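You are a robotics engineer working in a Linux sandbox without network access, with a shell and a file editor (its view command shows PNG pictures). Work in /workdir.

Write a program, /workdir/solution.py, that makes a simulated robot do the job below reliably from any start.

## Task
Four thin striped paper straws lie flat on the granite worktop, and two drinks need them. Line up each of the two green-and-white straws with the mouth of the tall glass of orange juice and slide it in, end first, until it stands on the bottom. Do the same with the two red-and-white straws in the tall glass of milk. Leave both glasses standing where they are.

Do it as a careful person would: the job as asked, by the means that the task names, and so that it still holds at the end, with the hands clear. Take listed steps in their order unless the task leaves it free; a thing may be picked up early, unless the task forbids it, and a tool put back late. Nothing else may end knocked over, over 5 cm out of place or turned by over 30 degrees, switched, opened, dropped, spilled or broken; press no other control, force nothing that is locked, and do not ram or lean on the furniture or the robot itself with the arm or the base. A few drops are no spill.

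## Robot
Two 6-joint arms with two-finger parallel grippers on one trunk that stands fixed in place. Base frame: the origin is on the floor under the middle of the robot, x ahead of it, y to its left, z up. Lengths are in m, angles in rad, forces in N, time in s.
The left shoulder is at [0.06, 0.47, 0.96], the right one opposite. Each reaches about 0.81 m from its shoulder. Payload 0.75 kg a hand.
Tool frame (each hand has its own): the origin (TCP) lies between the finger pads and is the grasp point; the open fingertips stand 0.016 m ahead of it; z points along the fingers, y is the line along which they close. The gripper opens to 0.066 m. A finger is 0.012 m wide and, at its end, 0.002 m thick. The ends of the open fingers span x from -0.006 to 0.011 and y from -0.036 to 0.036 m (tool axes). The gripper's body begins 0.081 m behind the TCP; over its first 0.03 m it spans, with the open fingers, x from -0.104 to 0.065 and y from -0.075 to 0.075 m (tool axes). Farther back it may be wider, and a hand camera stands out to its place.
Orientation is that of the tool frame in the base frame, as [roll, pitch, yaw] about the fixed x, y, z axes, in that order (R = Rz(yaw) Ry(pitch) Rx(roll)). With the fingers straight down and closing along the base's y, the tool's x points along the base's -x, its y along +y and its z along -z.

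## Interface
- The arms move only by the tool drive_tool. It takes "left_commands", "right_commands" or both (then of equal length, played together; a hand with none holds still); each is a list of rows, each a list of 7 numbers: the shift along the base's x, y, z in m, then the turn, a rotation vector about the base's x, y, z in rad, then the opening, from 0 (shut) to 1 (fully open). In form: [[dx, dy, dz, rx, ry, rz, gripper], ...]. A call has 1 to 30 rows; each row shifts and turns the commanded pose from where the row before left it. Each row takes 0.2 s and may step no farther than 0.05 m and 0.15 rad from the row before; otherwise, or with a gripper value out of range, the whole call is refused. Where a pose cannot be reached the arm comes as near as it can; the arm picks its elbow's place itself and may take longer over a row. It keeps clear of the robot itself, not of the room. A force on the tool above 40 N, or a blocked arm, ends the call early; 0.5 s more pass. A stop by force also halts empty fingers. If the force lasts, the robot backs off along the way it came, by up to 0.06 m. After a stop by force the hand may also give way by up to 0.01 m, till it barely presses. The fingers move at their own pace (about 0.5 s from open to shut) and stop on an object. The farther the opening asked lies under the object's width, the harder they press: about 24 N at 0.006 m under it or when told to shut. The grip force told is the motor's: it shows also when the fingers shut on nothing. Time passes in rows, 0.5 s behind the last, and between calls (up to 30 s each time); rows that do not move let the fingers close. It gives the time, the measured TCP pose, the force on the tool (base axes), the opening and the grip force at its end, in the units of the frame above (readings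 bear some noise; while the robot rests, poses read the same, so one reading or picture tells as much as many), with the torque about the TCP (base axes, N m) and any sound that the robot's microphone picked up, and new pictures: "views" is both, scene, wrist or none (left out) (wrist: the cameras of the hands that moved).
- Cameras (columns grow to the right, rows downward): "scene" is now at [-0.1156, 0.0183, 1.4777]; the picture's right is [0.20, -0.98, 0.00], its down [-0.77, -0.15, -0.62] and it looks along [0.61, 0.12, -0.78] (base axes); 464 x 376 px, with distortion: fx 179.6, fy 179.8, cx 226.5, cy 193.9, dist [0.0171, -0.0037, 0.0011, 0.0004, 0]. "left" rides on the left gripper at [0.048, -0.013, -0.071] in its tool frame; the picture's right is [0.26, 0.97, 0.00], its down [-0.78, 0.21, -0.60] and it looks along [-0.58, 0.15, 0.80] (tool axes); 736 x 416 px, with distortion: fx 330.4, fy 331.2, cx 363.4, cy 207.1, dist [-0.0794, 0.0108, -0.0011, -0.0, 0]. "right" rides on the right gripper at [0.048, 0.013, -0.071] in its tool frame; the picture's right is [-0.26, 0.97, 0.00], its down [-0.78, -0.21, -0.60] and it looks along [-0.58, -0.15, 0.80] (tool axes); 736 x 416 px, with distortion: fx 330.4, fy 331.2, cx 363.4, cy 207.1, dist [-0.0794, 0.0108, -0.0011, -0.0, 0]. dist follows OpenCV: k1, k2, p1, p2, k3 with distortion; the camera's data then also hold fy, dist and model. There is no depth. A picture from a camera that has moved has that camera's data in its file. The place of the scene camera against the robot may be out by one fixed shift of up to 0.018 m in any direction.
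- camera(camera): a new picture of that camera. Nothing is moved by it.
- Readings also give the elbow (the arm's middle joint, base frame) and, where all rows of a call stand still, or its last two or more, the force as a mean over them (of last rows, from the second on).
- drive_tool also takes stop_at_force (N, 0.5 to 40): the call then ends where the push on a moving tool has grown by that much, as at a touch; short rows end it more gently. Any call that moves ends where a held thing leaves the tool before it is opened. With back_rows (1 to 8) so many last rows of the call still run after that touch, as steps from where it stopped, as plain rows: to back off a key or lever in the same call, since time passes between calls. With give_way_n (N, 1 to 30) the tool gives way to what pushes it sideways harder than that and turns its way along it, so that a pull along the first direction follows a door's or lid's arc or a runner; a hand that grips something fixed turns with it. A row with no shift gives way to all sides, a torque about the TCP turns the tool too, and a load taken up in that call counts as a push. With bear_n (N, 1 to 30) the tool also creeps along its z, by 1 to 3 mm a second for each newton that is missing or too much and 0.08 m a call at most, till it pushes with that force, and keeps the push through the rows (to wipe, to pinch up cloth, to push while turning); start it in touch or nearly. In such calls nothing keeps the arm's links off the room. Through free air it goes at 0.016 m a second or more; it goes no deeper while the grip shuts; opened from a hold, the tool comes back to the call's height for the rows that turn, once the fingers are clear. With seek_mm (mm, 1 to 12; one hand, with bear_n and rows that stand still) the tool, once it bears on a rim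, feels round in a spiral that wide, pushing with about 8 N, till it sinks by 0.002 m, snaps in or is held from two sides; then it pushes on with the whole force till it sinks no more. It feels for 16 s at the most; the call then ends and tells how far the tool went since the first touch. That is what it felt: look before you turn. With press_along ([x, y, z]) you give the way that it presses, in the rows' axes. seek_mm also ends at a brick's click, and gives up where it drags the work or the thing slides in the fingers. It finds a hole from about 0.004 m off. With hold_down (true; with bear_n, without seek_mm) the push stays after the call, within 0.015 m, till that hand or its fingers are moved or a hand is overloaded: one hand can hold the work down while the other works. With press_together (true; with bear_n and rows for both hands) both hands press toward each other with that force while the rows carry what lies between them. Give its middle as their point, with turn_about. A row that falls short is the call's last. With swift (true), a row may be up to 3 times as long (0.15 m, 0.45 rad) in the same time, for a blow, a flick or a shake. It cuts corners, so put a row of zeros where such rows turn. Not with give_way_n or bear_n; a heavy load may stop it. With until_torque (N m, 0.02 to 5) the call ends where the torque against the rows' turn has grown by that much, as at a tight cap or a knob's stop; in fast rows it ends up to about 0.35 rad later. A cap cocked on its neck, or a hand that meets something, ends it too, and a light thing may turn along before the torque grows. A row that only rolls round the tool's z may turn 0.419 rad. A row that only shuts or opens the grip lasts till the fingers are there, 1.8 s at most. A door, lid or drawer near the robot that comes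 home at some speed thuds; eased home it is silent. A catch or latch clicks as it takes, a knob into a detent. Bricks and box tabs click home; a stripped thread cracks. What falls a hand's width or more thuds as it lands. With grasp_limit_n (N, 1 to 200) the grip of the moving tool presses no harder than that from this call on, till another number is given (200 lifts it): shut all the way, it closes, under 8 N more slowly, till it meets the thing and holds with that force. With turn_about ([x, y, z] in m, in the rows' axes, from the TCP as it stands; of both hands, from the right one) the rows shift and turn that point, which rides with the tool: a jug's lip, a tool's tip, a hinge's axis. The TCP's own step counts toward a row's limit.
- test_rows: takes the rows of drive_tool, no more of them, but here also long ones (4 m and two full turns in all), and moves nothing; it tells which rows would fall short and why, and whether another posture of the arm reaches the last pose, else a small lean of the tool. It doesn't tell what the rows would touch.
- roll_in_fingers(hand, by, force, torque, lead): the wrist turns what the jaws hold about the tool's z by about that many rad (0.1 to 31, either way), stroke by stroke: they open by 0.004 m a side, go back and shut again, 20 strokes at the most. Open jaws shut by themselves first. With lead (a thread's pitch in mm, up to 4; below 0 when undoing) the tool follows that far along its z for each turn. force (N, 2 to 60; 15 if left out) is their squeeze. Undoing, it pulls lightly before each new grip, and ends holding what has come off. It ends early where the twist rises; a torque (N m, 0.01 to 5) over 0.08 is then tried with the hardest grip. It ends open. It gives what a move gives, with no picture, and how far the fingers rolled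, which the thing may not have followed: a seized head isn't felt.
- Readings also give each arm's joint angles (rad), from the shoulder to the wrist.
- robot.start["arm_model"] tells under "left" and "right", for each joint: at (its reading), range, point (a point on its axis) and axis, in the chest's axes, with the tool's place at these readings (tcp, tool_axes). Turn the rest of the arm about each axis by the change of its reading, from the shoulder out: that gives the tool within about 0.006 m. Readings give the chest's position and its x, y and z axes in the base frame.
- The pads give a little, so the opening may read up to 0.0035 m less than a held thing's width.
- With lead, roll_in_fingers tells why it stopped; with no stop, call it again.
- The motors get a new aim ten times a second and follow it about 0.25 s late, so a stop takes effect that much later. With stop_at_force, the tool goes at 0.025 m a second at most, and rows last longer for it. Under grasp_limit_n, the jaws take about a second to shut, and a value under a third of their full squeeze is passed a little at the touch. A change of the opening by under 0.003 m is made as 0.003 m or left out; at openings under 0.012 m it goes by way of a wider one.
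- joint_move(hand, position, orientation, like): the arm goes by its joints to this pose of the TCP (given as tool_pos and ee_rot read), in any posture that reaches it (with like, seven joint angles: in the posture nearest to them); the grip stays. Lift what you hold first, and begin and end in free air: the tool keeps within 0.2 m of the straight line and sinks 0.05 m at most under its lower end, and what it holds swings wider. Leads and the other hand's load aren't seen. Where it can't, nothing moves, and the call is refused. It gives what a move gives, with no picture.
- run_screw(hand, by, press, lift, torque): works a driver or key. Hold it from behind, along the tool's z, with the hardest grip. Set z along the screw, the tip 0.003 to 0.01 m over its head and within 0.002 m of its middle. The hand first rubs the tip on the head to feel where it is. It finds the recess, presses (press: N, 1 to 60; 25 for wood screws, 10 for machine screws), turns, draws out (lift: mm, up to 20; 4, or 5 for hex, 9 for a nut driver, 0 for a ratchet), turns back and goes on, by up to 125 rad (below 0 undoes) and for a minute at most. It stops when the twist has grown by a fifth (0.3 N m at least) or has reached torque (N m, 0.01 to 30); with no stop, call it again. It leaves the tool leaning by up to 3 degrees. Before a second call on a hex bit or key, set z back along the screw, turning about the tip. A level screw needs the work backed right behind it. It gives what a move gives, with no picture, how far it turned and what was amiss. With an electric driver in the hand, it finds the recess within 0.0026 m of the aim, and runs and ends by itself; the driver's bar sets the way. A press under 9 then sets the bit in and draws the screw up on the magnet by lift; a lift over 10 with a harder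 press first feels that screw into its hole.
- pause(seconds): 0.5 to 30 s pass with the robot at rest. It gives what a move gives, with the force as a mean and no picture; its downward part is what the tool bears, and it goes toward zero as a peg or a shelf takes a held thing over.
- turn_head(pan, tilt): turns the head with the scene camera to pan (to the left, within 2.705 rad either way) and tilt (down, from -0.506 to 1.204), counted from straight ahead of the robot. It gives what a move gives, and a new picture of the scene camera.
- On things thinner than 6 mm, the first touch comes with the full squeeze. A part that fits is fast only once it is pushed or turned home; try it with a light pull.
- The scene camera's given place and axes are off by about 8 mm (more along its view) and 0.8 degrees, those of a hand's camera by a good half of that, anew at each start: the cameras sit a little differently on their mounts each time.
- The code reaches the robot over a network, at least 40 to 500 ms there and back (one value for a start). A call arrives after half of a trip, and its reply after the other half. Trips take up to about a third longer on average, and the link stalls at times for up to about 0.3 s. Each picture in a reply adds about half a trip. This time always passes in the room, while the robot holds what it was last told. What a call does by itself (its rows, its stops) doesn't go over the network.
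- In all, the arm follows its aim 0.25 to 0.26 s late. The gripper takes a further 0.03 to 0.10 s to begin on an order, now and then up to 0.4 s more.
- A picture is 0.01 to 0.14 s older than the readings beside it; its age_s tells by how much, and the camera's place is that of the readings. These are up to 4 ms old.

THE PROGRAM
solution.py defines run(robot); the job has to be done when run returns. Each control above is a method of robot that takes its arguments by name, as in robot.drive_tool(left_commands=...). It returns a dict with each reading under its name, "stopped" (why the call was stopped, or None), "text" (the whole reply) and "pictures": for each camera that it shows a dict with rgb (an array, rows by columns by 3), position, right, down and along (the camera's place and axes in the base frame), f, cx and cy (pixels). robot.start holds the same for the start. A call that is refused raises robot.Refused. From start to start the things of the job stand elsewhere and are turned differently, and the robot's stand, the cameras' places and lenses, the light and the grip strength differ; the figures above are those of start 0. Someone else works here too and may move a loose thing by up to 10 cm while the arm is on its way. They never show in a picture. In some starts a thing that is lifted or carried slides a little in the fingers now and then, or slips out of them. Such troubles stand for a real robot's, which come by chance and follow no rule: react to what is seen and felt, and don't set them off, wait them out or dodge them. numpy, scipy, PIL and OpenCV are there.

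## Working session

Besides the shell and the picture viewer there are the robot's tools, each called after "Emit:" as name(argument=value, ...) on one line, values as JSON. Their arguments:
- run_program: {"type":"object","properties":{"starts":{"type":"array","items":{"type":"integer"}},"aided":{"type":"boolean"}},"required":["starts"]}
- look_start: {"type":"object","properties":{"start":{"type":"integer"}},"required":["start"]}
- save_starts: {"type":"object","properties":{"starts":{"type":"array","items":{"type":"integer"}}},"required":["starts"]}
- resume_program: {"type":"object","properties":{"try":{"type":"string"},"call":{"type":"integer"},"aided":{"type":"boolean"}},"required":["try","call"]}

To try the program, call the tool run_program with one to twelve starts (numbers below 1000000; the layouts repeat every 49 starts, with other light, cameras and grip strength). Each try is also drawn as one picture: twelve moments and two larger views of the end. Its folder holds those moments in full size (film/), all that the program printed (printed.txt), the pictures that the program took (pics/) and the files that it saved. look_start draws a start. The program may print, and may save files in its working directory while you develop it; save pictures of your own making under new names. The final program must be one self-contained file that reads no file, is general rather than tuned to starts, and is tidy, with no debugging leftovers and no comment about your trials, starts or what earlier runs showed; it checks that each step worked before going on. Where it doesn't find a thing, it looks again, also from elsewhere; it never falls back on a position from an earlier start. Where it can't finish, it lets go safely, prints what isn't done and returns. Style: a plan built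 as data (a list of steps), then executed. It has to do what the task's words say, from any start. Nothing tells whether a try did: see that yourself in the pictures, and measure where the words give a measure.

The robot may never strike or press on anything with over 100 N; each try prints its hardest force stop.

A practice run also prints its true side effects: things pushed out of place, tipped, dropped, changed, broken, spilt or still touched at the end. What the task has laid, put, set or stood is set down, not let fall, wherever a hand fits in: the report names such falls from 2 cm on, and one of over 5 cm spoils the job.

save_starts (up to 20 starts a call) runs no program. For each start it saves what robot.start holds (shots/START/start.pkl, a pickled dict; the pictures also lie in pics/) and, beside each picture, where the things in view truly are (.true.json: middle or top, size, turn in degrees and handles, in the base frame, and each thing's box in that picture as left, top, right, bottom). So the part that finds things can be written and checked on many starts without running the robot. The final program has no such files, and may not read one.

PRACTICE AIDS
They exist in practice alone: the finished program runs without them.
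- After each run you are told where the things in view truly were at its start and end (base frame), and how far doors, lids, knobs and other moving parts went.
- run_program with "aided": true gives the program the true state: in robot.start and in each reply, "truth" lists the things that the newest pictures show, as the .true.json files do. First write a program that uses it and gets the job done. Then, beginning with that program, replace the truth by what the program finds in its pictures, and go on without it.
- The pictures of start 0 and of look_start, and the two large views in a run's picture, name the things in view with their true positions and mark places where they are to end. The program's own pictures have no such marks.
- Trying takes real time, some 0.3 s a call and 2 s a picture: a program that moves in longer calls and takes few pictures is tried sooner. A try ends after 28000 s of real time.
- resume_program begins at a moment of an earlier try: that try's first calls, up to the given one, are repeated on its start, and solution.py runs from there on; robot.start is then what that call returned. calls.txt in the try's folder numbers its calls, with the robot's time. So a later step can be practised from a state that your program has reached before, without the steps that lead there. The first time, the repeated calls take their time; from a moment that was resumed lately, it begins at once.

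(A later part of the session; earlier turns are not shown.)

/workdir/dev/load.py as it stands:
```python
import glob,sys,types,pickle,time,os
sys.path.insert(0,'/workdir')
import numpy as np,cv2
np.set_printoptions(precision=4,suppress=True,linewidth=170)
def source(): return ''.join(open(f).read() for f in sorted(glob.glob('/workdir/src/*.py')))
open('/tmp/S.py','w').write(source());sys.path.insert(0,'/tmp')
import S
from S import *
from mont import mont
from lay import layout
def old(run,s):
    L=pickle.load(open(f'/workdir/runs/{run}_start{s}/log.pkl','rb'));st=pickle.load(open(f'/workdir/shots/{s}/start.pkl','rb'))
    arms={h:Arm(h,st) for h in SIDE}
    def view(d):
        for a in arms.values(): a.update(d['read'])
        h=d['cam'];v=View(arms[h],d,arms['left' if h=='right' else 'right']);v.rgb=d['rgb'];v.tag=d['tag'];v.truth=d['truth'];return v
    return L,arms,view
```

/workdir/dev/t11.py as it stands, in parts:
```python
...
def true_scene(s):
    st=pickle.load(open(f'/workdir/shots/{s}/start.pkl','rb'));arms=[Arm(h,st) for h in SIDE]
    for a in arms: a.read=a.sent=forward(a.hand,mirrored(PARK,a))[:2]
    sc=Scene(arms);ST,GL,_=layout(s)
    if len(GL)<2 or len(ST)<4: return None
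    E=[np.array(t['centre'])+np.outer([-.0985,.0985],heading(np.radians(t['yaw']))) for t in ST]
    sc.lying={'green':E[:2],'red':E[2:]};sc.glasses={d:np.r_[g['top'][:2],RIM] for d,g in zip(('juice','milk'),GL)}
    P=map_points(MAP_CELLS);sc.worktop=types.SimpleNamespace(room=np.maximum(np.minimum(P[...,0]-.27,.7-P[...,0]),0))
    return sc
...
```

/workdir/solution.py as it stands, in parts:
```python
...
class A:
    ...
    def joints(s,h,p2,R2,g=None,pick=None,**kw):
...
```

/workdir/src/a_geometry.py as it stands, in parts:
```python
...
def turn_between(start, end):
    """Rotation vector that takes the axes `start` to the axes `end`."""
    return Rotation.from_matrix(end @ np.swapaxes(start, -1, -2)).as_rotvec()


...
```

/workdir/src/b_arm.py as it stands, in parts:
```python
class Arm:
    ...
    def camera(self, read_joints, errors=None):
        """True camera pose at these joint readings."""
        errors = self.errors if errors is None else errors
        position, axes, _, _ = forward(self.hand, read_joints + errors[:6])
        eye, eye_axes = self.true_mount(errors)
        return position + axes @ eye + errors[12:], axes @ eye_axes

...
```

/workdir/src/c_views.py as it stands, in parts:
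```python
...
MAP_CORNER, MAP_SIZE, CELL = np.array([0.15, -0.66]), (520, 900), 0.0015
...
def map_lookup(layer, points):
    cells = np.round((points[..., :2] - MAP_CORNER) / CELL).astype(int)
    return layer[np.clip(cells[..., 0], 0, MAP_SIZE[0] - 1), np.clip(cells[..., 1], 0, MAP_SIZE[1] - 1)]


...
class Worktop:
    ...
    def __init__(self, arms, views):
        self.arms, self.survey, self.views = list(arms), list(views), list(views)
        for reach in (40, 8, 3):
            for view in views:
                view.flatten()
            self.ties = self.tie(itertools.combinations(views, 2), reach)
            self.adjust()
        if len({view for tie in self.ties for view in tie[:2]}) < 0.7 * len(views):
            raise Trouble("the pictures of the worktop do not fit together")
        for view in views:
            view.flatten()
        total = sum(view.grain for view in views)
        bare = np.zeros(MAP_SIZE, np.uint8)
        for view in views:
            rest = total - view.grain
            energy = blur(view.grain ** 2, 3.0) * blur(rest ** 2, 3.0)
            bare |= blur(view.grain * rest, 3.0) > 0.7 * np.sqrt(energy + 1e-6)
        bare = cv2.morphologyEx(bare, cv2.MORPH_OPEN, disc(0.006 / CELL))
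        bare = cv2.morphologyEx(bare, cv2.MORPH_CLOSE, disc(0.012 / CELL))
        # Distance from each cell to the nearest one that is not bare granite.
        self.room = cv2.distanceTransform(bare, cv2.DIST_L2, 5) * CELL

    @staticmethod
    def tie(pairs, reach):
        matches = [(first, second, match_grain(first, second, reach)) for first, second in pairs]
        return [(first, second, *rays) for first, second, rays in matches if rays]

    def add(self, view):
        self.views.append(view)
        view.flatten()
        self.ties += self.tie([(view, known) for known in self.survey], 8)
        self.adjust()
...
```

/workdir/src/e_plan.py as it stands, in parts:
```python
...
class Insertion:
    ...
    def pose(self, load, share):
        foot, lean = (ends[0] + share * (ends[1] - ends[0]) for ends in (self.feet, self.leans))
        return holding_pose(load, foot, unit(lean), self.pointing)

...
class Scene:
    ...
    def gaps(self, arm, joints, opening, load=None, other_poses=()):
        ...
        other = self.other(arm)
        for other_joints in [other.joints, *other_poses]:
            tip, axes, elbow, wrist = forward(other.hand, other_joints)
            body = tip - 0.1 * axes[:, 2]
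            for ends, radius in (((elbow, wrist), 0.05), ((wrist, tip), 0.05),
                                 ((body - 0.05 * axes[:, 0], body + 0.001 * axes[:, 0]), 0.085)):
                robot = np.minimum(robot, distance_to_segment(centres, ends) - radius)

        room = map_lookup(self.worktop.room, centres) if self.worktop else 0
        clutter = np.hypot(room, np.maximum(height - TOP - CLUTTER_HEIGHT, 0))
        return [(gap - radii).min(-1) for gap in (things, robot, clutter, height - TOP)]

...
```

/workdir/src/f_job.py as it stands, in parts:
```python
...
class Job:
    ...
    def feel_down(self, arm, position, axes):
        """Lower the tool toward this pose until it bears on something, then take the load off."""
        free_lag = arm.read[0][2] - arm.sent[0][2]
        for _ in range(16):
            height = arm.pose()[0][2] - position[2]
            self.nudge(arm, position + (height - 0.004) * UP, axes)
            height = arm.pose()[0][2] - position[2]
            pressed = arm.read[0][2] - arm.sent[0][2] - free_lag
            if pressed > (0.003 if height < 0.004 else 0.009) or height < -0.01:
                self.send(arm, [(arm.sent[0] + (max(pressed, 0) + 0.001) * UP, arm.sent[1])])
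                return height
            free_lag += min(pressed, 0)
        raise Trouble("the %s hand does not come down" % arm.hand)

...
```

```bash
cd /workdir; python - <<'EOF'
s=open('src/c_views.py').read()
old=s[s.index("        # Distance from each cell"):s.index("    @staticmethod\n    def tie")]
s=s.replace(old,'''        # Distance from each cell to what is not bare granite, and to what of that is behind the edge.
        self.room = cv2.distanceTransform(bare, cv2.DIST_L2, 5) * CELL
        before_edge = 1 - np.maximum.accumulate(bare, axis=0)
        self.to_clutter = cv2.distanceTransform(bare | before_edge, cv2.DIST_L2, 5) * CELL

''')
open('src/c_views.py','w').write(s)
s=open('src/e_plan.py').read()
s=s.replace("room = map_lookup(self.worktop.room, centres) if","room = map_lookup(self.worktop.to_clutter, centres) if")
open('src/e_plan.py','w').write(s)
s=open('src/f_job.py').read()
s=s.replace("or height < -0.01:","or height < -0.006:")
open('src/f_job.py','w').write(s)
s=open('dev/t11.py').read()
s=s.replace("room=np.maximum(np.minimum(P[...,0]-.27,.7-P[...,0]),0))","room=np.maximum(np.minimum(P[...,0]-.27,.7-P[...,0]),0),to_clutter=np.maximum(.7-P[...,0],0))")
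open('dev/t11.py','w').write(s)
EOF
cat > dev/hook.py <<'EOF'


# ======== development hook ========
import pickle as _pk, traceback as _tb, time as _tm
_LOG=open('dev.txt','w');_EV=[];_ST={'t':0,'truth':None,'n':0}
def _w(*a):
    with np.printoptions(precision=4,suppress=True,linewidth=250): print('%6.1f'%_ST['t'],*a,file=_LOG,flush=True)
class _Robot:
    def __init__(s,r): s._r=r;s.start=r.start;s.Refused=r.Refused;s.keep('start',{},r.start)
    def keep(s,name,kw,rep):
        d={k:v for k,v in rep.items() if k!='pictures'};d['pictures']={c:{k:v for k,v in p.items() if k!='rgb'} for c,p in (rep.get('pictures') or {}).items()}
        _EV.append((name,kw,d));_ST['t']=rep.get('t',_ST['t']);_ST['n']=len(_EV)-1
        if rep.get('truth'): _ST['truth']=rep['truth']
        tx=rep.get('text','')
        extra=[l for l in tx.split('\n') if not l.startswith(('t:','left','right','chest','head'))]
        if name=='drive_tool' and (rep.get('stopped') or extra): _w('   REPLY',rep.get('stopped'),extra)
    def __getattr__(s,name):
        f=getattr(s._r,name)
        def g(**kw):
            rep=f(**kw);s.keep(name,kw,rep);return rep
        return g
def _wrap(owner,name,after=None,before=None):
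    f=owner[name] if isinstance(owner,dict) else getattr(owner,name)
    def g(*a,**k):
        if before: before(*a,**k)
        r=f(*a,**k)
        if after: after(r,*a,**k)
        return r
    if isinstance(owner,dict): owner[name]=g
    else: setattr(owner,name,g)
def _sent(r,job,arm,poses,*a,**k):
    p,R=arm.pose()
    _w('   #%d'%_ST['n'],arm.hand[0],'p',p,'lag',((arm.read[0]-arm.sent[0])*1e3).round(1),np.degrees(turn_between(arm.sent[1],arm.read[1])).round(1),'op',arm.opening,'' if arm.load is None else 'foot %s'%(p+R@arm.load[1]).round(4),'q',arm.joints.round(2))
_wrap(Job,'send',_sent)
def _nudged(r,job,arm,p,R):
    pt=GRIP if arm.load is None else arm.load[1];n,A=arm.pose();_w('        miss',((n+A@pt-p-R@pt)*1e3).round(1),np.degrees(turn_between(R,A)).round(1))
_wrap(Job,'nudge',_nudged)
def _pic(v,job,arm):
    wt=job.scene.worktop;e,A=arm.camera(v.read_joints)
    _w('   #%d PIC'%_ST['n'],arm.hand,'ties',wt and sum(t[0] is v for t in wt.ties),'off',((v.eye-e)*1e3).round(1),np.degrees(turn_between(A,v.axes)).round(2));v.n=_ST['n']
    if wt:
        for t in _ST['truth'] or []:
            if t['name']=='paper straw' and (t['centre'][2]>.905): _w('        TRUE',t)
_wrap(Job,'picture',_pic)
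for _n in [n for n in vars(Job) if n in 'survey pick_up pinch lay_down line_up slide_in let_go check_standing withdraw recover look_at park feel_down look_around take_stock reseat back_out'.split()]:
    _wrap(Job,_n,(lambda n:lambda r,*a,**k:r is not None and n=='feel_down' and _w('  touch at',r))(_n),(lambda n:lambda job,*a,**k:_w(n.upper(),[x for x in a if isinstance(x,(str,int))]))(_n))
_wrap(Job,'survey',lambda r,job:_w(job.scene.glasses,job.scene.lying,[(np.degrees(a.errors[:6]).round(1),(a.errors[6:9]*1e3).round(1)) for a in job.arms]))
_CALLS=[]
def _vs(views): return [(v.n,v.arm.hand,v.eye,v.axes,v.arm.errors) for v in views]
def _rec(n):
    def after(r,views,*a,**k):
        _CALLS.append((n,_vs(views),a,k,r));_w('  ',n,[v.n for v in views],a[0],'->',None if r is None else np.array(r).round(4).tolist())
    return after
for _n in ('find_glass','find_held','find_standing','find_lying'): _wrap(globals(),_n,_rec(_n))
_wrap(Scene,'best_grasp',lambda g,*a,**k:_w('   grasp',g and (g.arm.hand,round(g.cost,2),g.pose[0],g.pose[1][:,2],g.load.round(4).tolist())))
_wrap(Job,'line_up',lambda r,job,*a:_w('   way cost',job.way.cost,'feet',(job.way.feet-job.scene.glasses[DRINKS[a[0]]]).round(4).tolist(),'leans',job.way.leans.round(2).tolist(),'pointing',job.way.pointing))
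_run=run;_print=print
def print(*a,**k):
    if 'file' not in k: _w('PRINT',*a)
    _print(*a,**k)
def run(robot):
    try: _run(_Robot(robot))
    except Exception: _w(_tb.format_exc());raise
    finally: _w('END cpu',_tm.process_time());_pk.dump((_EV,_CALLS),open('log.pkl','wb'))
EOF
cat > build.sh <<'EOF'
#!/bin/sh
cd /workdir; cat src/*.py > solution.py; [ "$1" = final ] || cat dev/hook.py >> solution.py; python -m py_compile solution.py && wc -l solution.py
EOF
chmod +x build.sh; ./build.sh; (python dev/t11.py > /tmp/plan.txt 2>&1 &)
```

```text
1341 solution.py
```

Emit:
run_program(starts=[0,5,18], aided=true)

```text
start 0: the program ran to its end; ended at 327 s after 197 calls; force stops 0; side effects: none; picture: runs/011_start0/film.png
truly, at the start (base frame, m): paper straw middle [0.55, 0.25, 0.903], turned -90.0 degrees; glass top [0.612, 0.198, 0.914], turned 153.0 degrees; paper straw middle [0.458, 0.277, 0.903], turned 126.0 degrees; paper straw middle [0.355, -0.049, 0.903], turned -107.0 degrees; glass top [0.446, -0.035, 0.914], turned 24.0 degrees; paper straw middle [0.604, -0.235, 0.903], turned -162.0 degrees; tall glass middle [0.446, -0.035, 0.975], turned 24.0 degrees; tall glass middle [0.612, 0.198, 0.975], turned 153.0 degrees; top island storage unit drawer middle [0.552, -0.12, 0.78], slid to 0.0 (shut 0.0, open 0.475)
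truly, at the end (base frame, m): paper straw middle [0.613, 0.186, 1.008], turned 104.0 degrees; glass top [0.612, 0.198, 0.914], turned 153.0 degrees; paper straw middle [0.627, 0.194, 1.01], turned -4.0 degrees; paper straw middle [0.437, -0.027, 1.009], turned 135.0 degrees; glass top [0.446, -0.035, 0.914], turned 24.0 degrees; paper straw middle [0.448, -0.017, 1.011], turned 74.0 degrees
truly, parts that move: top island storage unit drawer slides from 0 (shut) to 475 (open) mm: 0 at the start, 0 to 0 on the way, 0 at the end; dial turns from 0 (shut) to 355 (open) degrees: 0 at the start, 0 to 0 on the way, 0 at the end; kitchen scale tare button slides from 0 (shut) to 2 (open) mm: -0 at the start, -0 to -0 on the way, -0 at the end; right island crockery cupboard door turns from 0 (shut) to 108 (open) degrees: 0 at the start, 0 to 0 on the way, 0 at the end; peeler swivel turns from -30 (shut) to 30 (open) degrees: 18.7 at the start, 18.7 to 18.7 on the way, 18.7 at the end; second island storage unit drawer slides from 0 (shut) to 475 (open) mm: 0 at the start, 0 to 0 on the way, 0 at the end; third island storage unit drawer slides from 0 (shut) to 475 (open) mm: 0 at the start, 0 to 0 on the way, 0 at the end
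stand green straw 1 in the juice: the straw is not in the fingers
stand green straw 2 in the juice: the straw is not where it was
stand green straw 2 in the juice: the straw is not in the fingers
stand red straw 1 in the milk: the straw is not in the fingers
stand red straw 2 in the milk: the straw is not in the fingers

start 5: the program ran to its end; ended at 308 s after 201 calls; force stops 0; side effects: straws straw4 broken; picture: runs/011_start5/film.png
truly, at the start (base frame, m): paper straw middle [0.511, 0.3, 0.903], turned 88.0 degrees; glass top [0.634, 0.137, 0.914], turned -105.0 degrees; paper straw middle [0.38, 0.285, 0.903], turned -152.0 degrees; paper straw middle [0.342, -0.131, 0.903], turned 14.0 degrees; glass top [0.582, -0.053, 0.914], turned -103.0 degrees; paper straw middle [0.387, -0.017, 0.903], turned -149.0 degrees; tall glass middle [0.582, -0.053, 0.975], turned -103.0 degrees; top island storage unit drawer middle [0.502, -0.02, 0.78], slid to 0.0 (shut 0.0, open 0.475); tall glass middle [0.634, 0.137, 0.975], turned -105.0 degrees; dial middle [0.61, -0.23, 0.948], turned to 0.0 degrees (shut 0.0, open 355.0); kitchen timer middle [0.61, -0.23, 0.917], turned -80.0 degrees
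truly, at the end (base frame, m): paper straw middle [0.643, 0.122, 1.011], turned 138.0 degrees; glass top [0.634, 0.137, 0.914], turned -105.0 degrees; paper straw middle [0.634, 0.123, 1.009], turned -92.0 degrees; paper straw middle [0.591, -0.038, 1.011], turned -127.0 degrees; glass top [0.582, -0.053, 0.914], turned -103.0 degrees; paper straw middle [0.593, -0.048, 1.008], turned 30.0 degrees
truly, parts that move: top island storage unit drawer slides from 0 (shut) to 475 (open) mm: 0 at the start, 0 to 0 on the way, 0 at the end; dial turns from 0 (shut) to 355 (open) degrees: 0 at the start, 0 to 0 on the way, 0 at the end; kitchen scale tare button slides from 0 (shut) to 2 (open) mm: -0 at the start, -0 to -0 on the way, -0 at the end; peeler swivel turns from -30 (shut) to 30 (open) degrees: 18.7 at the start, 18.7 to 18.7 on the way, 18.7 at the end; right island crockery cupboard door turns from 0 (shut) to 108 (open) degrees: 0 at the start, 0 to 0 on the way, 0 at the end; second island storage unit drawer slides from 0 (shut) to 475 (open) mm: 0 at the start, 0 to 0 on the way, 0 at the end
stand green straw 1 in the juice: the straw is not in the fingers
stand green straw 2 in the juice: the straw is not in the fingers
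stand red straw 1 in the milk: the straw is not in the fingers
stand red straw 2 in the milk: the straw is not in the fingers

start 18: the program ran to its end; ended at 350 s after 187 calls; force stops 0; side effects: straws straw1 broken; picture: runs/011_start18/film.png
truly, at the start (base frame, m): paper straw middle [0.524, 0.205, 0.903], turned -61.0 degrees; glass top [0.421, 0.019, 0.914], turned -91.0 degrees; paper straw middle [0.396, 0.308, 0.903], turned -107.0 degrees; paper straw middle [0.339, -0.129, 0.903], turned -96.0 degrees; glass top [0.524, -0.025, 0.914], turned 115.0 degrees; paper straw middle [0.385, -0.142, 0.903], turned -86.0 degrees; tall glass middle [0.421, 0.019, 0.975], turned -91.0 degrees; tall glass middle [0.524, -0.025, 0.975], turned 115.0 degrees; top island storage unit drawer middle [0.502, -0.12, 0.78], slid to 0.0 (shut 0.0, open 0.475); dial middle [0.61, -0.33, 0.948], turned to 0.0 degrees (shut 0.0, open 355.0); top island utensil unit drawer middle [0.503, 0.98, 0.78], slid to 0.0 (shut 0.0, open 0.475); kitchen timer middle [0.61, -0.33, 0.917], turned -80.0 degrees
truly, at the end (base frame, m): paper straw middle [0.412, 0.011, 1.008], turned 54.0 degrees; glass top [0.421, 0.019, 0.914], turned -91.0 degrees; paper straw middle [0.429, 0.004, 1.011], turned -62.0 degrees; paper straw middle [0.535, -0.024, 1.008], turned 13.0 degrees; glass top [0.524, -0.025, 0.914], turned 115.0 degrees; paper straw middle [0.527, -0.009, 1.011], turned 79.0 degrees
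truly, parts that move: top island storage unit drawer slides from 0 (shut) to 475 (open) mm: 0 at the start, 0 to 0 on the way, 0 at the end; dial turns from 0 (shut) to 355 (open) degrees: 0 at the start, 0 to 0 on the way, 0 at the end; top island utensil unit drawer slides from 0 (shut) to 475 (open) mm: 0 at the start, 0 to 0 on the way, 0 at the end; kitchen scale tare button slides from 0 (shut) to 2 (open) mm: -0 at the start, -0 to -0 on the way, -0 at the end; second island storage unit drawer slides from 0 (shut) to 475 (open) mm: 0 at the start, 0 to 0 on the way, 0 at the end; third island storage unit drawer slides from 0 (shut) to 475 (open) mm: 0 at the start, 0 to 0 on the way, 0 at the end; peeler swivel turns from -30 (shut) to 30 (open) degrees: 18.7 at the start, 18.7 to 18.7 on the way, 18.7 at the end
stand green straw 1 in the juice: the straw is not in the fingers
stand green straw 2 in the juice: the straw is not in the fingers
stand red straw 1 in the milk: the straw is not in the fingers
stand red straw 2 in the milk: the straw is not in the fingers
```

```bash
cd /workdir; cat /tmp/plan.txt | cut -c1-200; sed -n '/PICK_UP/,/CHECK_STANDING/p' runs/011_start18/dev.txt | head -120 | cut -c1-230
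```

```text
 0 | l g0.0 p  0 r -0 i0.1 v1.0,0.33 | l g0.7 p 10 r  8 i3.8 v1.0,0.33 | r g0.0 p  0 r -0 i0.1 v1.0,0.34 | r g0.4 p 10 r -0 i3.8 v1.0,0.33 9s
 1 | l g0.0 p  0 r -0 i0.1 v1.0,0.33 | l g0.0 p  0 r -0 i3.7 v1.0,0.33 | r g0.0 p  0 r -0 i0.1 v1.0,0.33 | r g0.5 p  0 r -8 i3.7 v1.0,0.33 10s
 2 | l g0.0 p  0 r -0 i0.1 v1.0,0.33 | l g0.0 p  0 r -0 i3.7 v1.0,0.33 | r g0.0 p  0 r -0 i0.1 v1.0,0.33 | r g0.0 p  0 r -0 i3.9 v1.0,0.33 11s
 4 | l g0.0 p  0 r -0 i0.1 v1.0,0.34 | l g0.5 p  0 r  8 i3.7 v1.0,0.33 | r g0.0 p  0 r -0 i0.2 v1.0,0.33 | r g0.0 p  0 r -0 i3.8 v1.0,0.34 10s
 5 | l g0.0 p  0 r -0 i0.1 v1.0,0.33 | l g0.0 p  0 r -0 i3.7 v1.0,0.33 | r g0.0 p  0 r -0 i0.1 v1.0,0.33 | r g0.0 p  0 r -0 i3.7 v1.0,0.34 12s
 6 | l g0.0 p  0 r -0 i0.1 v1.0,0.33 | l g0.0 p  0 r -0 i3.9 v1.0,0.33 | r g0.0 p  0 r -0 i0.1 v1.0,0.33 | r g0.0 p  0 r -0 i3.8 v1.0,0.33 11s
 7 | l g0.0 p  0 r -0 i0.2 v1.0,0.33 | l g0.0 p  0 r -0 i3.7 v1.0,0.33 | r g0.0 p  0 r -0 i0.1 v1.0,0.33 | r g0.7 p  0 r -8 i3.7 v1.0,0.33 15s
 8 | l g0.0 p  0 r -0 i0.1 v1.0,0.33 | l g0.0 p  0 r -0 i3.7 v1.0,0.33 | r g0.0 p  0 r -0 i0.1 v1.0,0.33 | r g4.6 p 10 r-22 i3.7 v1.0,0.33 12s
 9 | l g0.0 p  0 r -0 i0.1 v1.0,0.33 | l g0.5 p -0 r  8 i3.6 v1.0,0.33 | r g0.0 p  0 r -0 i0.2 v1.0,0.33 | r g0.0 p  0 r -0 i3.8 v1.0,0.34 12s
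11 | l g0.0 p  0 r -0 i0.1 v1.0,0.33 | l g0.0 p  0 r -0 i3.7 v1.0,0.34 | r g0.0 p  0 r -0 i0.1 v1.0,0.33 | r g0.2 p 10 r -0 i3.7 v1.0,0.33 11s
13 | l g0.0 p  0 r -0 i0.1 v1.0,0.33 | l g0.0 p  0 r -0 i3.7 v1.0,0.34 | l g0.0 p  0 r -0 i0.7 v1.0,0.33 | r g0.0 p  0 r -0 i3.7 v1.0,0.33 11s
14 | l g0.0 p  0 r -0 i0.1 v1.0,0.33 | l g0.0 p  0 r -0 i3.8 v1.0,0.33 | l g0.0 p  0 r -0 i0.1 v1.0,0.33 | r g0.0 p  0 r -0 i3.8 v1.0,0.33 13s
15 | l g0.0 p  0 r -0 i0.1 v1.0,0.32 | l g0.5 p  0 r -8 i3.7 v1.0,0.33 | r g0.0 p  0 r -0 i0.1 v1.0,0.33 | r g0.0 p  0 r -0 i3.6 v1.0,0.34 11s
16 | l g0.0 p  0 r -0 i0.1 v1.0,0.34 | l g0.0 p  0 r -0 i3.6 v1.0,0.33 | r g0.0 p  0 r -0 i0.1 v1.0,0.33 | r g0.0 p  0 r -0 i4.1 v1.0,0.33 13s
17 | l g0.0 p  0 r -0 i0.1 v1.0,0.33 | l g0.0 p  0 r -0 i3.7 v1.0,0.33 | l g0.0 p  0 r -0 i0.1 v1.0,0.33 | r g0.0 p  0 r -0 i3.7 v1.0,0.32 11s
18 | l g0.0 p  0 r -0 i0.1 v1.0,0.33 | l g0.0 p  0 r -0 i3.7 v1.0,0.32 | r g0.0 p  0 r -0 i0.1 v1.0,0.33 | r g0.0 p  0 r -0 i3.7 v1.0,0.32 12s
19 | l g0.0 p  0 r -0 i0.1 v1.0,0.33 | l g0.0 p  0 r -0 i3.7 v1.0,0.34 | r g0.0 p  0 r -0 i0.1 v1.0,0.33 | r g0.0 p  0 r -0 i3.6 v1.0,0.33 13s
20 | l g0.0 p  0 r -0 i0.1 v1.0,0.33 | l g0.0 p  0 r -0 i3.7 v1.0,0.33 | r g0.0 p  0 r -0 i0.1 v1.0,0.33 | r g0.0 p  0 r -0 i3.7 v1.0,0.32 11s
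21 | r g0.2 p 10 r -0 i0.1 v1.0,0.33 | l g2.8 p-10 r-15 i8.2 v1.0,0.33 | r g0.0 p  0 r -0 i0.1 v1.0,0.33 | r g0.2 p 10 r -0 i3.6 v1.0,0.32 13s
22 | l g0.0 p  0 r -0 i0.1 v1.0,0.33 | l g0.0 p  0 r -0 i3.7 v1.0,0.33 | l g0.0 p  0 r -0 i0.1 v1.0,0.33 | r g3.9 p-10 r 22 i4.0 v1.0,0.32 12s
23 | l g0.0 p  0 r -0 i0.1 v1.0,0.33 | l g0.0 p  0 r -0 i3.8 v1.0,0.33 | r g0.0 p  0 r -0 i0.1 v1.0,0.33 | r g0.0 p  0 r -0 i3.8 v1.0,0.33 13s
24 | l g0.0 p  0 r -0 i0.1 v1.0,0.33 | l g0.0 p  0 r -0 i3.7 v1.0,0.33 | r g0.0 p  0 r -0 i0.2 v1.0,0.33 | r g0.0 p  0 r -0 i3.9 v1.0,0.33 11s
25 | l g0.0 p  0 r -0 i0.1 v1.0,0.33 | l g0.0 p  0 r -0 i3.8 v1.0,0.33 | r g0.0 p  0 r -0 i0.1 v1.0,0.33 | r g0.0 p  0 r -0 i3.9 v1.0,0.33 13s
26 | l g0.0 p  0 r -0 i0.1 v1.0,0.33 | l g0.0 p  0 r -0 i3.6 v1.0,0.33 | r g0.0 p  0 r -0 i0.1 v1.0,0.33 | r g0.0 p  0 r -0 i3.7 v1.0,0.35 12s
27 | l g0.0 p  0 r -0 i0.1 v1.0,0.33 | l g4.0 p-10 r 22 i4.2 v1.0,0.33 | r g0.0 p  0 r -0 i0.1 v1.0,0.33 | r g0.0 p  0 r -0 i3.7 v1.0,0.32 9s
28 | l g0.0 p  0 r -0 i0.1 v1.0,0.33 | l g0.0 p  0 r -0 i3.7 v1.0,0.33 | r g0.0 p  0 r -0 i0.1 v1.0,0.33 | r g3.6 p 20 r 15 i4.2 v1.0,0.32 11s
29 | l g0.0 p  0 r -0 i0.1 v1.0,0.33 | r g0.0 p  0 r -0 i3.6 v1.0,0.33 | r g0.0 p  0 r -0 i0.1 v1.0,0.33 | r g0.0 p  0 r -0 i3.7 v1.0,0.32 13s
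30 | l g0.0 p  0 r -0 i0.1 v1.0,0.33 | l g0.0 p  0 r -0 i3.6 v1.0,0.33 | r g0.0 p  0 r -0 i0.3 v1.0,0.33 | r g0.0 p  0 r -0 i4.3 v1.0,0.33 10s
31 | l g0.0 p  0 r -0 i0.1 v1.0,0.33 | l g1.8 p  0 r-15 i3.8 v1.0,0.33 | r g0.0 p  0 r -0 i0.3 v1.0,0.33 | r g0.0 p  0 r -0 i4.4 v1.0,0.33 10s
32 | l g0.0 p  0 r -0 i0.1 v1.0,0.33 | l g0.5 p  0 r -8 i3.7 v1.0,0.35 | r g0.0 p  0 r -0 i0.1 v1.0,0.33 | r g0.0 p  0 r -0 i3.8 v1.0,0.34 9s
33 | l g0.0 p  0 r -0 i0.1 v1.0,0.32 | l g0.0 p  0 r -0 i3.7 v1.0,0.34 | l g0.0 p  0 r -0 i0.2 v1.0,0.33 | r g0.0 p  0 r -0 i3.9 v1.0,0.33 10s
34 | l g0.0 p  0 r -0 i0.1 v1.0,0.33 | l g0.0 p  0 r -0 i3.7 v1.0,0.33 | r g0.0 p  0 r -0 i0.1 v1.0,0.33 | r g0.0 p  0 r -0 i3.7 v1.0,0.33 9s
35 | l g0.0 p  0 r -0 i0.1 v1.0,0.33 | l g1.5 p 20 r -8 i3.7 v1.0,0.33 | l g0.0 p  0 r -0 i0.2 v1.0,0.34 | r g0.0 p  0 r -0 i3.8 v1.0,0.33 10s
36 | l g0.0 p  0 r -0 i0.1 v1.0,0.33 | l g0.0 p  0 r -0 i3.7 v1.0,0.33 | r g0.0 p  0 r -0 i0.1 v1.0,0.33 | r g0.0 p  0 r -0 i3.7 v1.0,0.33 10s
37 | l g0.0 p  0 r -0 i0.1 v1.0,0.35 | l g0.4 p 10 r -0 i3.7 v1.0,0.34 | r g0.0 p  0 r -0 i0.1 v1.0,0.33 | r g0.1 p  0 r -0 i3.6 v1.0,0.33 8s
38 | l g0.0 p  0 r -0 i0.1 v1.0,0.33 | l g0.0 p  0 r -0 i3.7 v1.0,0.35 | r g0.0 p  0 r -0 i0.1 v1.0,0.33 | r g0.0 p  0 r -0 i3.7 v1.0,0.33 9s
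39 | l g0.0 p  0 r -0 i0.3 v1.0,0.33 | l g0.0 p  0 r -0 i4.5 v1.0,0.33 | r g0.0 p  0 r -0 i0.1 v1.0,0.33 | r g0.0 p  0 r -0 i3.7 v1.0,0.33 10s
  59.6 PICK_UP ['green']
  59.6 PARK []
  59.6 PARK []
  72.1    #26 r p [ 0.2265 -0.5032  1.2071] lag [ 5.4 -1.2  6.9] [ 1.3 -0.1  0.5] op 0.0661  q [-0.22 -0.49  1.52  0.02  2.11 -0.2 ]
  72.1    grasp ('left', np.float64(0.0), array([0.3702, 0.2297, 0.916 ]), array([ 0., -0., -1.]), [[0.022, 0.0, 0.013], [-0.175, 0.0, 0.013]])
  72.1 PINCH ['green']
  75.9    #27 l p [0.371  0.2316 0.9812] lag [0.6 1.9 5.1] [ 1.2  0.9 -0.1] op 0.0272  q [-0.66  0.15  1.64  0.01  1.37 -1.92]
  77.0    #28 l p [0.3706 0.2295 0.9731] lag [1.  1.7 2.2] [1.8 1.3 0. ] op 0.0272  q [-0.66  0.15  1.67  0.    1.33 -1.92]
  77.0         miss [ 0.2 -0.1 -2.9] [0.6 0.4 0.2]
  77.0    #29 PIC left ties 3 off [0.5 0.7 0.2] [ 0.01 -0.02  0.13]
  78.9    #30 l p [0.3701 0.2291 0.9507] lag [-0.6 -2.3  7. ] [ 1.2  0.9 -0.2] op 0.0272  q [-0.66  0.16  1.74 -0.    1.23 -1.91]
  78.9         miss [-1.5 -4.1  4.7] [-0.6 -0.4 -0.2]
  80.0    #31 l p [0.3716 0.2328 0.9447] lag [-0.6 -2.6  5.7] [ 0.8  0.8 -0. ] op 0.0272  q [-0.65  0.16  1.75 -0.    1.22 -1.91]
  80.0         miss [-0.  -0.4 -1.3] [-0.4 -0.1  0.1]
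  81.2    #32 l p [0.3711 0.2347 0.9273] lag [-1.3 -1.2  6. ] [ 1.   1.  -0.1] op 0.0272  q [-0.65  0.19  1.78  0.    1.18 -1.9 ]
  81.2         miss [-0.7  1.6  0.3] [ 0.2  0.3 -0.1]
  81.2 FEEL_DOWN []
  82.4    #33 l p [0.3724 0.2336 0.9224] lag [-0.6 -0.7  5.1] [ 1.1  1.1 -0.1] op 0.0272  q [-0.65  0.2   1.79 -0.    1.16 -1.91]
  82.4         miss [ 0.7  0.5 -0.9] [0. 0. 0.]
  83.5    #34 l p [0.3724 0.2337 0.9186] lag [ 0.1 -0.1  5.3] [ 1.1  1.1 -0.1] op 0.0272  q [-0.65  0.2   1.79 -0.    1.15 -1.9 ]
  83.5         miss [0.7 0.5 0.2] [ 0.  0. -0.]
  84.7    #35 l p [0.3727 0.2335 0.9157] lag [1.2 0.2 6.4] [ 1.2  1.1 -0.2] op 0.0277  q [-0.65  0.21  1.8   0.    1.14 -1.91]
  84.7         miss [1.1 0.3 1.1] [ 0.1 -0.  -0. ]
  85.7    #36 l p [0.3727 0.2334 0.9158] lag [ 2.2  0.5 10.5] [ 1.1  0.4 -0.2] op 0.0277  q [-0.65  0.2   1.81  0.01  1.13 -1.91]
  85.7         miss [1.2 0.2 4.1] [-0.1 -0.7 -0. ]
  86.8    #37 l p [0.3719 0.2337 0.9157] lag [1.4 0.8 4. ] [ 1.2  0.5 -0.1] op 0.0269  q [-0.65  0.2   1.81  0.01  1.13 -1.91]
  86.8   touch at -0.00020282243493874308
  90.4    #38 l p [0.3693 0.2339 0.9158] lag [-1.3  0.9  4.1] [ 1.1  1.  -0.1] op 0.0039  q [-0.65  0.2   1.81 -0.    1.13 -1.91]
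  91.7    #39 l p [0.3696 0.2338 0.9692] lag [ -0.9   0.8 -12.5] [2.5 2.8 0.2] op 0.0039 foot [0.4219 0.401  0.9585] q [-0.65  0.16  1.67  0.    1.35 -1.92]
  91.7         miss [ -0.8   0.5 -14.2] [1.3 1.7 0.3]
  91.7    #40 PIC left ties 0 off [ 0. -0. -0.] [-0.  0.  0.]
  91.7         TRUE {'name': 'paper straw', 'centre': [0.393, 0.309, 0.959], 'size': [0.197, 0.006, 0.006], 'yaw': -107.0, 'tilt': 11, 'foot_top_z': [0.954, 0.963]}
  91.7    find_held [40] green -> None
  91.7 PRINT stand green straw 1 in the juice: the straw is not in the fingers
  91.7 RECOVER []
  91.7 PICK_UP ['green']
  91.7 LINE_UP ['green']
  98.5    #41 l p [0.4163 0.0244 1.2575] lag [ 0.4 -1.6  2.3] [ 1.   0.2 -1.1] op 0.0042 foot [0.4179 0.0219 1.082 ] q [-0.73  0.09  1.43 -1.35  0.49 -1.79]
  98.5 LOOK_AT []
 102.3    #42 r p [ 0.3182 -0.1312  1.2134] lag [ 1.  -4.4  2.9] [-0.3  1.5  0. ] op 0.0661  q [ 0.86  0.12  0.94  0.12  1.73 -0.2 ]
 102.3    #43 PIC right ties 10 off [ 0.2 -0.5  0.1] [ 0.05  0.   -0.  ]
 102.3         TRUE {'name': 'paper straw', 'centre': [0.423, 0.018, 1.178], 'size': [0.197, 0.006, 0.006], 'yaw': -68.0, 'tilt': 87, 'foot_top_z': [1.08, 1.277]}
 102.3    find_glass [43] juice -> [0.4172, 0.0169, 1.05]
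 102.3    find_glass [43] juice -> [0.4172, 0.0169, 1.05]
 102.3    find_glass [43] milk -> [0.519, -0.0284, 1.05]
 102.3    #44 PIC left ties 0 off [0. 0. 0.] [-0. -0.  0.]
 102.3         TRUE {'name': 'paper straw', 'centre': [0.423, 0.018, 1.178], 'size': [0.197, 0.006, 0.006], 'yaw': -68.0, 'tilt': 87, 'foot_top_z': [1.079, 1.276]}
 102.3    find_held [43, 44] green -> [[0.0216, -0.0006, 0.0119], [-0.1754, -0.0017, 0.0112]]
 105.6    #45 l p [0.4174 0.0225 1.252 ] lag [ 3.7 -2.8 -3.7] [ 1.6  0.6 -1.1] op 0.0042 foot [0.4194 0.0204 1.0763] q [-0.74  0.09  1.45 -1.4   0.46 -1.74]
 105.6         miss [ 2.2  1.2 -3.7] [ 0.7  0.2 -0.1]
 106.7    #46 l p [0.4173 0.0215 1.2501] lag [ 6.4 -4.8 -9.4] [ 1.9  1.3 -0.8] op 0.0042 foot [0.4179 0.0181 1.0744] q [-0.75  0.09  1.46 -1.43  0.44 -1.72]
 106.7         miss [ 0.6 -1.2 -5.6] [0.3 0.6 0.2]
 106.7    way cost 0.07891177932665946 feet [[0.0001, 0.0024, 0.03], [-0.0019, 0.0052, -0.136]] leans [[0.01, -0.04, 1.0], [0.03, -0.07, 1.0]] pointing [ 0.3704 -0.9289  0.    ]
 106.7 SLIDE_IN ['green']
 107.9    #47 l p [0.4162 0.0208 1.2328] lag [  7.9  -7.2 -15.7] [ 2.2  1.8 -0.6] op 0.0042 foot [0.417  0.0182 1.0571] q [-0.75  0.09  1.52 -1.53  0.44 -1.6 ]
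 107.9         miss [-0.  -1.3 -6.3] [0.3 0.5 0.2]
 109.0    #48 l p [0.4139 0.023  1.2143] lag [  7.   -6.8 -15.6] [ 2.2  1.8 -0.6] op 0.0042 foot [0.4158 0.0203 1.0386] q [-0.75  0.08  1.59 -1.68  0.44 -1.44]
 109.0         miss [-1.   0.3  0.1] [-0.  0.  0.]
 110.0    #49 l p [0.4111 0.025  1.1913] lag [ 2.8 -3.8 -5.4] [ 2.   1.  -0.7] op 0.0042 foot [0.415  0.0228 1.0156] q [-0.75  0.08  1.67 -1.84  0.46 -1.24]
 110.0         miss [-1.4  2.3 10.3] [-0.3 -0.8 -0.1]
 111.2    #50 l p [0.4115 0.0251 1.1903] lag [-0.7 -0.6  3.9] [ 1.   0.2 -0.6] op 0.0042 foot [0.4151 0.0208 1.0146] q [-0.75  0.08  1.68 -1.88  0.46 -1.21]
 111.2         miss [-1.2  0.2  9.3] [-1.  -0.7  0. ]
 112.5    #51 l p [0.4164 0.021  1.1483] lag [ 0.5 -0.8  4.2] [ 0.8  0.2 -0.4] op 0.0042 foot [0.4172 0.0203 0.9725] q [-0.75  0.13  1.74 -2.04  0.49 -1.03]
 112.5         miss [ 1.2 -0.8  0.4] [-0.2  0.   0.3]
 113.6    #52 l p [0.4149 0.0197 1.1201] lag [ 0.2 -1.7  4.8] [ 1.   0.4 -0.8] op 0.0042 foot [0.4146 0.0213 0.9443] q [-0.75  0.16  1.79 -2.12  0.53 -0.92]
 113.6         miss [-1.  -0.3  0.5] [ 0.2  0.2 -0.4]
 114.7    #53 l p [0.4158 0.0211 1.1012] lag [ 0.7 -0.7  4.5] [ 1.   0.3 -0.5] op 0.0042 foot [0.4163 0.0228 0.9254] q [-0.75  0.19  1.83 -2.23  0.56 -0.81]
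 114.7         miss [ 0.9  0.9 -0.2] [-0.  -0.1  0.3]
 114.7 FEEL_DOWN []
 115.8    #54 l p [0.415  0.0198 1.0971] lag [ 0.4 -1.   4.4] [ 0.9  0.6 -0.5] op 0.0042 foot [0.4142 0.0217 0.9213] q [-0.75  0.19  1.83 -2.22  0.56 -0.81]
 115.8         miss [-1.1 -0.5 -0.1] [-0.1  0.2 -0.1]
 116.9    #55 l p [0.4145 0.0195 1.0922] lag [-0.4 -1.5  3.5] [ 0.8  0.8 -0.8] op 0.0042 foot [0.4138 0.0215 0.9164] q [-0.75  0.2   1.84 -2.24  0.57 -0.79]
 116.9         miss [-1.5 -0.7 -0.9] [-0.1  0.2 -0.3]
 118.1    #56 l p [0.4149 0.0197 1.0894] lag [-0.9 -1.9  4.8] [ 1.2  0.8 -1.1] op 0.0042 foot [0.415  0.0228 0.9136] q [-0.75  0.2   1.84 -2.24  0.58 -0.78]
 118.1         miss [-0.3  0.7  1.2] [ 0.3 -0.1 -0.3]
 119.2    #57 l p [0.4154 0.0209 1.0889] lag [-0.9 -0.9  8.4] [ 0.8  0.6 -1. ] op 0.0042 foot [0.4159 0.0219 0.9132] q [-0.75  0.2   1.85 -2.27  0.59 -0.75]
 119.2         miss [ 0.6 -0.2  3.6] [-0.4 -0.2  0.2]
 120.3    #58 l p [0.4147 0.0204 1.0891] lag [-1.6 -1.4  2.7] [ 0.4  0.9 -1.1] op 0.0042 foot [0.4142 0.0204 0.9134] q [-0.75  0.21  1.85 -2.28  0.59 -0.75]
 120.3   touch at -0.0008070625247282859
 120.3 LET_GO ['green']
 122.0    #59 l p [0.4157 0.0208 1.0876] lag [-0.6 -1.1  1.2] [ 1.   0.7 -1. ] op 0.0182 foot [0.4157 0.0225 0.9119] q [-0.75  0.21  1.85 -2.27  0.58 -0.75]
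 123.4    #60 l p [0.4059 0.051  1.1343] lag [  5.1  -7.1 -14.3] [ 1.8  1.9 -0.8] op 0.0182  q [-0.71  0.06  1.86 -2.    0.53 -1.05]
 123.4         miss [  5.4  -6.1 -15.7] [0.8 1.2 0.1]
 125.1    #61 l p [0.406  0.0524 1.133 ] lag [  5.2  -5.8 -15.6] [ 2.3  1.8 -1. ] op 0.0661  q [-0.7   0.06  1.86 -1.98  0.53 -1.06]
 125.1 CHECK_STANDING ['green', 1]
 125.1 PICK_UP ['green']
 125.1 PARK []
 133.4    #64 l p [0.2334 0.5024 1.1975] lag [ 5.2 -2.4 -0.8] [ 0.3  0.5 -0.1] op 0.0661  q [ 0.14 -0.5   1.56  0.05  2.05  0.16]
 133.4 PARK []
 136.9    #65 r p [ 0.2265 -0.5019  1.206 ] lag [ 5.6 -0.1  7.2] [ 1.2 -0.1  0.8] op 0.0661  q [-0.22 -0.49  1.52  0.02  2.1  -0.2 ]
 136.9    grasp ('left', np.float64(0.0), array([0.4855, 0.2687, 0.916 ]), array([-0., -0., -1.]), [[0.022, -0.0, 0.013], [-0.175, -0.0, 0.013]])
 136.9 PINCH ['green']
 142.2    #66 l p [0.4806 0.2704 0.9766] lag [-4.9  1.6  0.5] [ 0.4 -0.1  0.7] op 0.0274  q [-0.44  0.39  1.31  0.01  1.44  0.61]
 143.4    #67 l p [0.4852 0.2656 0.9753] lag [-5.1 -1.6 -0.1] [ 0.3 -0.4  0.1] op 0.0274  q [-0.45  0.4   1.29  0.    1.44  0.63]
 143.4         miss [-0.2 -3.2 -0.7] [-0.1 -0.3 -0.7]
 143.4    #68 PIC left ties 7 off [0.3 0.4 0.7] [ 0.06 -0.05  0.08]
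 143.4         TRUE {'name': 'paper straw', 'centre': [0.429, 0.004, 1.011], 'size': [0.197, 0.006, 0.006], 'yaw': -62.0, 'tilt': 78, 'foot_top_z': [0.914, 1.108]}
 145.3    #69 l p [0.4889 0.2698 0.9516] lag [-1.7 -1.3  5.5] [ 0.1 -0.9 -0.2] op 0.0274  q [-0.43  0.42  1.34  0.    1.37  0.63]
 145.3         miss [3.5 0.2 5.6] [-0.2 -0.5 -0.2]
 146.4    #70 l p [0.4866 0.271  0.9449] lag [-0.6  0.2  4.4] [ 0.1 -0.9  0. ] op 0.0274  q [-0.43  0.42  1.36  0.    1.36  0.62]
 146.4         miss [ 1.1  1.4 -1.1] [ 0.  -0.1  0.2]
 147.5    #71 l p [0.4872 0.2704 0.927 ] lag [1.1 1.  4.4] [ 0.1 -1.   0.2] op 0.0274  q [-0.44  0.44  1.4   0.    1.3   0.62]
 147.5         miss [1.7 0.9 0. ] [-0.  -0.   0.2]
 147.5 FEEL_DOWN []
 148.6    #72 l p [0.4848 0.2703 0.9212] lag [0.4 1.7 2.6] [ 0.1 -0.9  0.4] op 0.0274  q [-0.44  0.44  1.42  0.    1.29  0.62]
 148.6         miss [-0.7  0.7 -1.8] [0.  0.1 0.2]
 149.8    #73 l p [0.4843 0.2693 0.9165] lag [-0.8  1.4  1.9] [ 0.1 -0.4  0.2] op 0.0274  q [-0.44  0.45  1.42 -0.    1.28  0.63]
 149.8         miss [-1.3 -0.3 -0.7] [-0.   0.6 -0.1]
 150.8    #74 l p [0.4863 0.2687 0.9143] lag [-0.   0.5  3.8] [ 0.1 -0.5  0.2] op 0.0274  q [-0.44  0.45  1.42  0.    1.27  0.62]
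 150.8         miss [ 0.8 -0.9  1.8] [ 0.  -0.1 -0. ]
 151.9    #75 l p [0.4864 0.2688 0.9143] lag [ 0.8 -0.2  7.8] [ 0.1 -1.   0.1] op 0.0274  q [-0.44  0.45  1.43  0.    1.26  0.62]
 151.9         miss [ 1.  -0.8  4. ] [-0.1 -0.5 -0.1]
 153.0    #76 l p [0.4861 0.2687 0.9144] lag [ 0.5 -0.3  1. ] [ 0.1 -1.   0.1] op 0.0272  q [-0.44  0.45  1.43  0.    1.26  0.62]
 153.0   touch at -0.0016523361390854419
 156.3    #77 l p [0.4837 0.2693 0.9145] lag [-1.9  0.3  1.1] [ 0.2 -0.3  0.1] op 0.0042  q [-0.44  0.45  1.43  0.    1.27  0.62]
 157.6    #78 l p [0.4847 0.2695 0.9649] lag [ -0.8   0.4 -18.5] [1.1 1.6 0.2] op 0.0042 foot [0.5695 0.117  0.9461] q [-0.44  0.44  1.27  0.    1.47  0.62]
 157.6         miss [  0.8   0.6 -24.9] [0.9 1.9 0.1]
 157.6    #79 PIC left ties 0 off [-0.  0. -0.] [ 0. -0. -0.]
 157.6         TRUE {'name': 'paper straw', 'centre': [0.525, 0.205, 0.952], 'size': [0.197, 0.006, 0.006], 'yaw': -60.0, 'tilt': 6, 'foot_top_z': [0.945, 0.958]}
 157.6         TRUE {'name': 'paper straw', 'centre': [0.429, 0.004, 1.011], 'size': [0.197, 0.006, 0.006], 'yaw': -62.0, 'tilt': 78, 'foot_top_z': [0.914, 1.108]}
```

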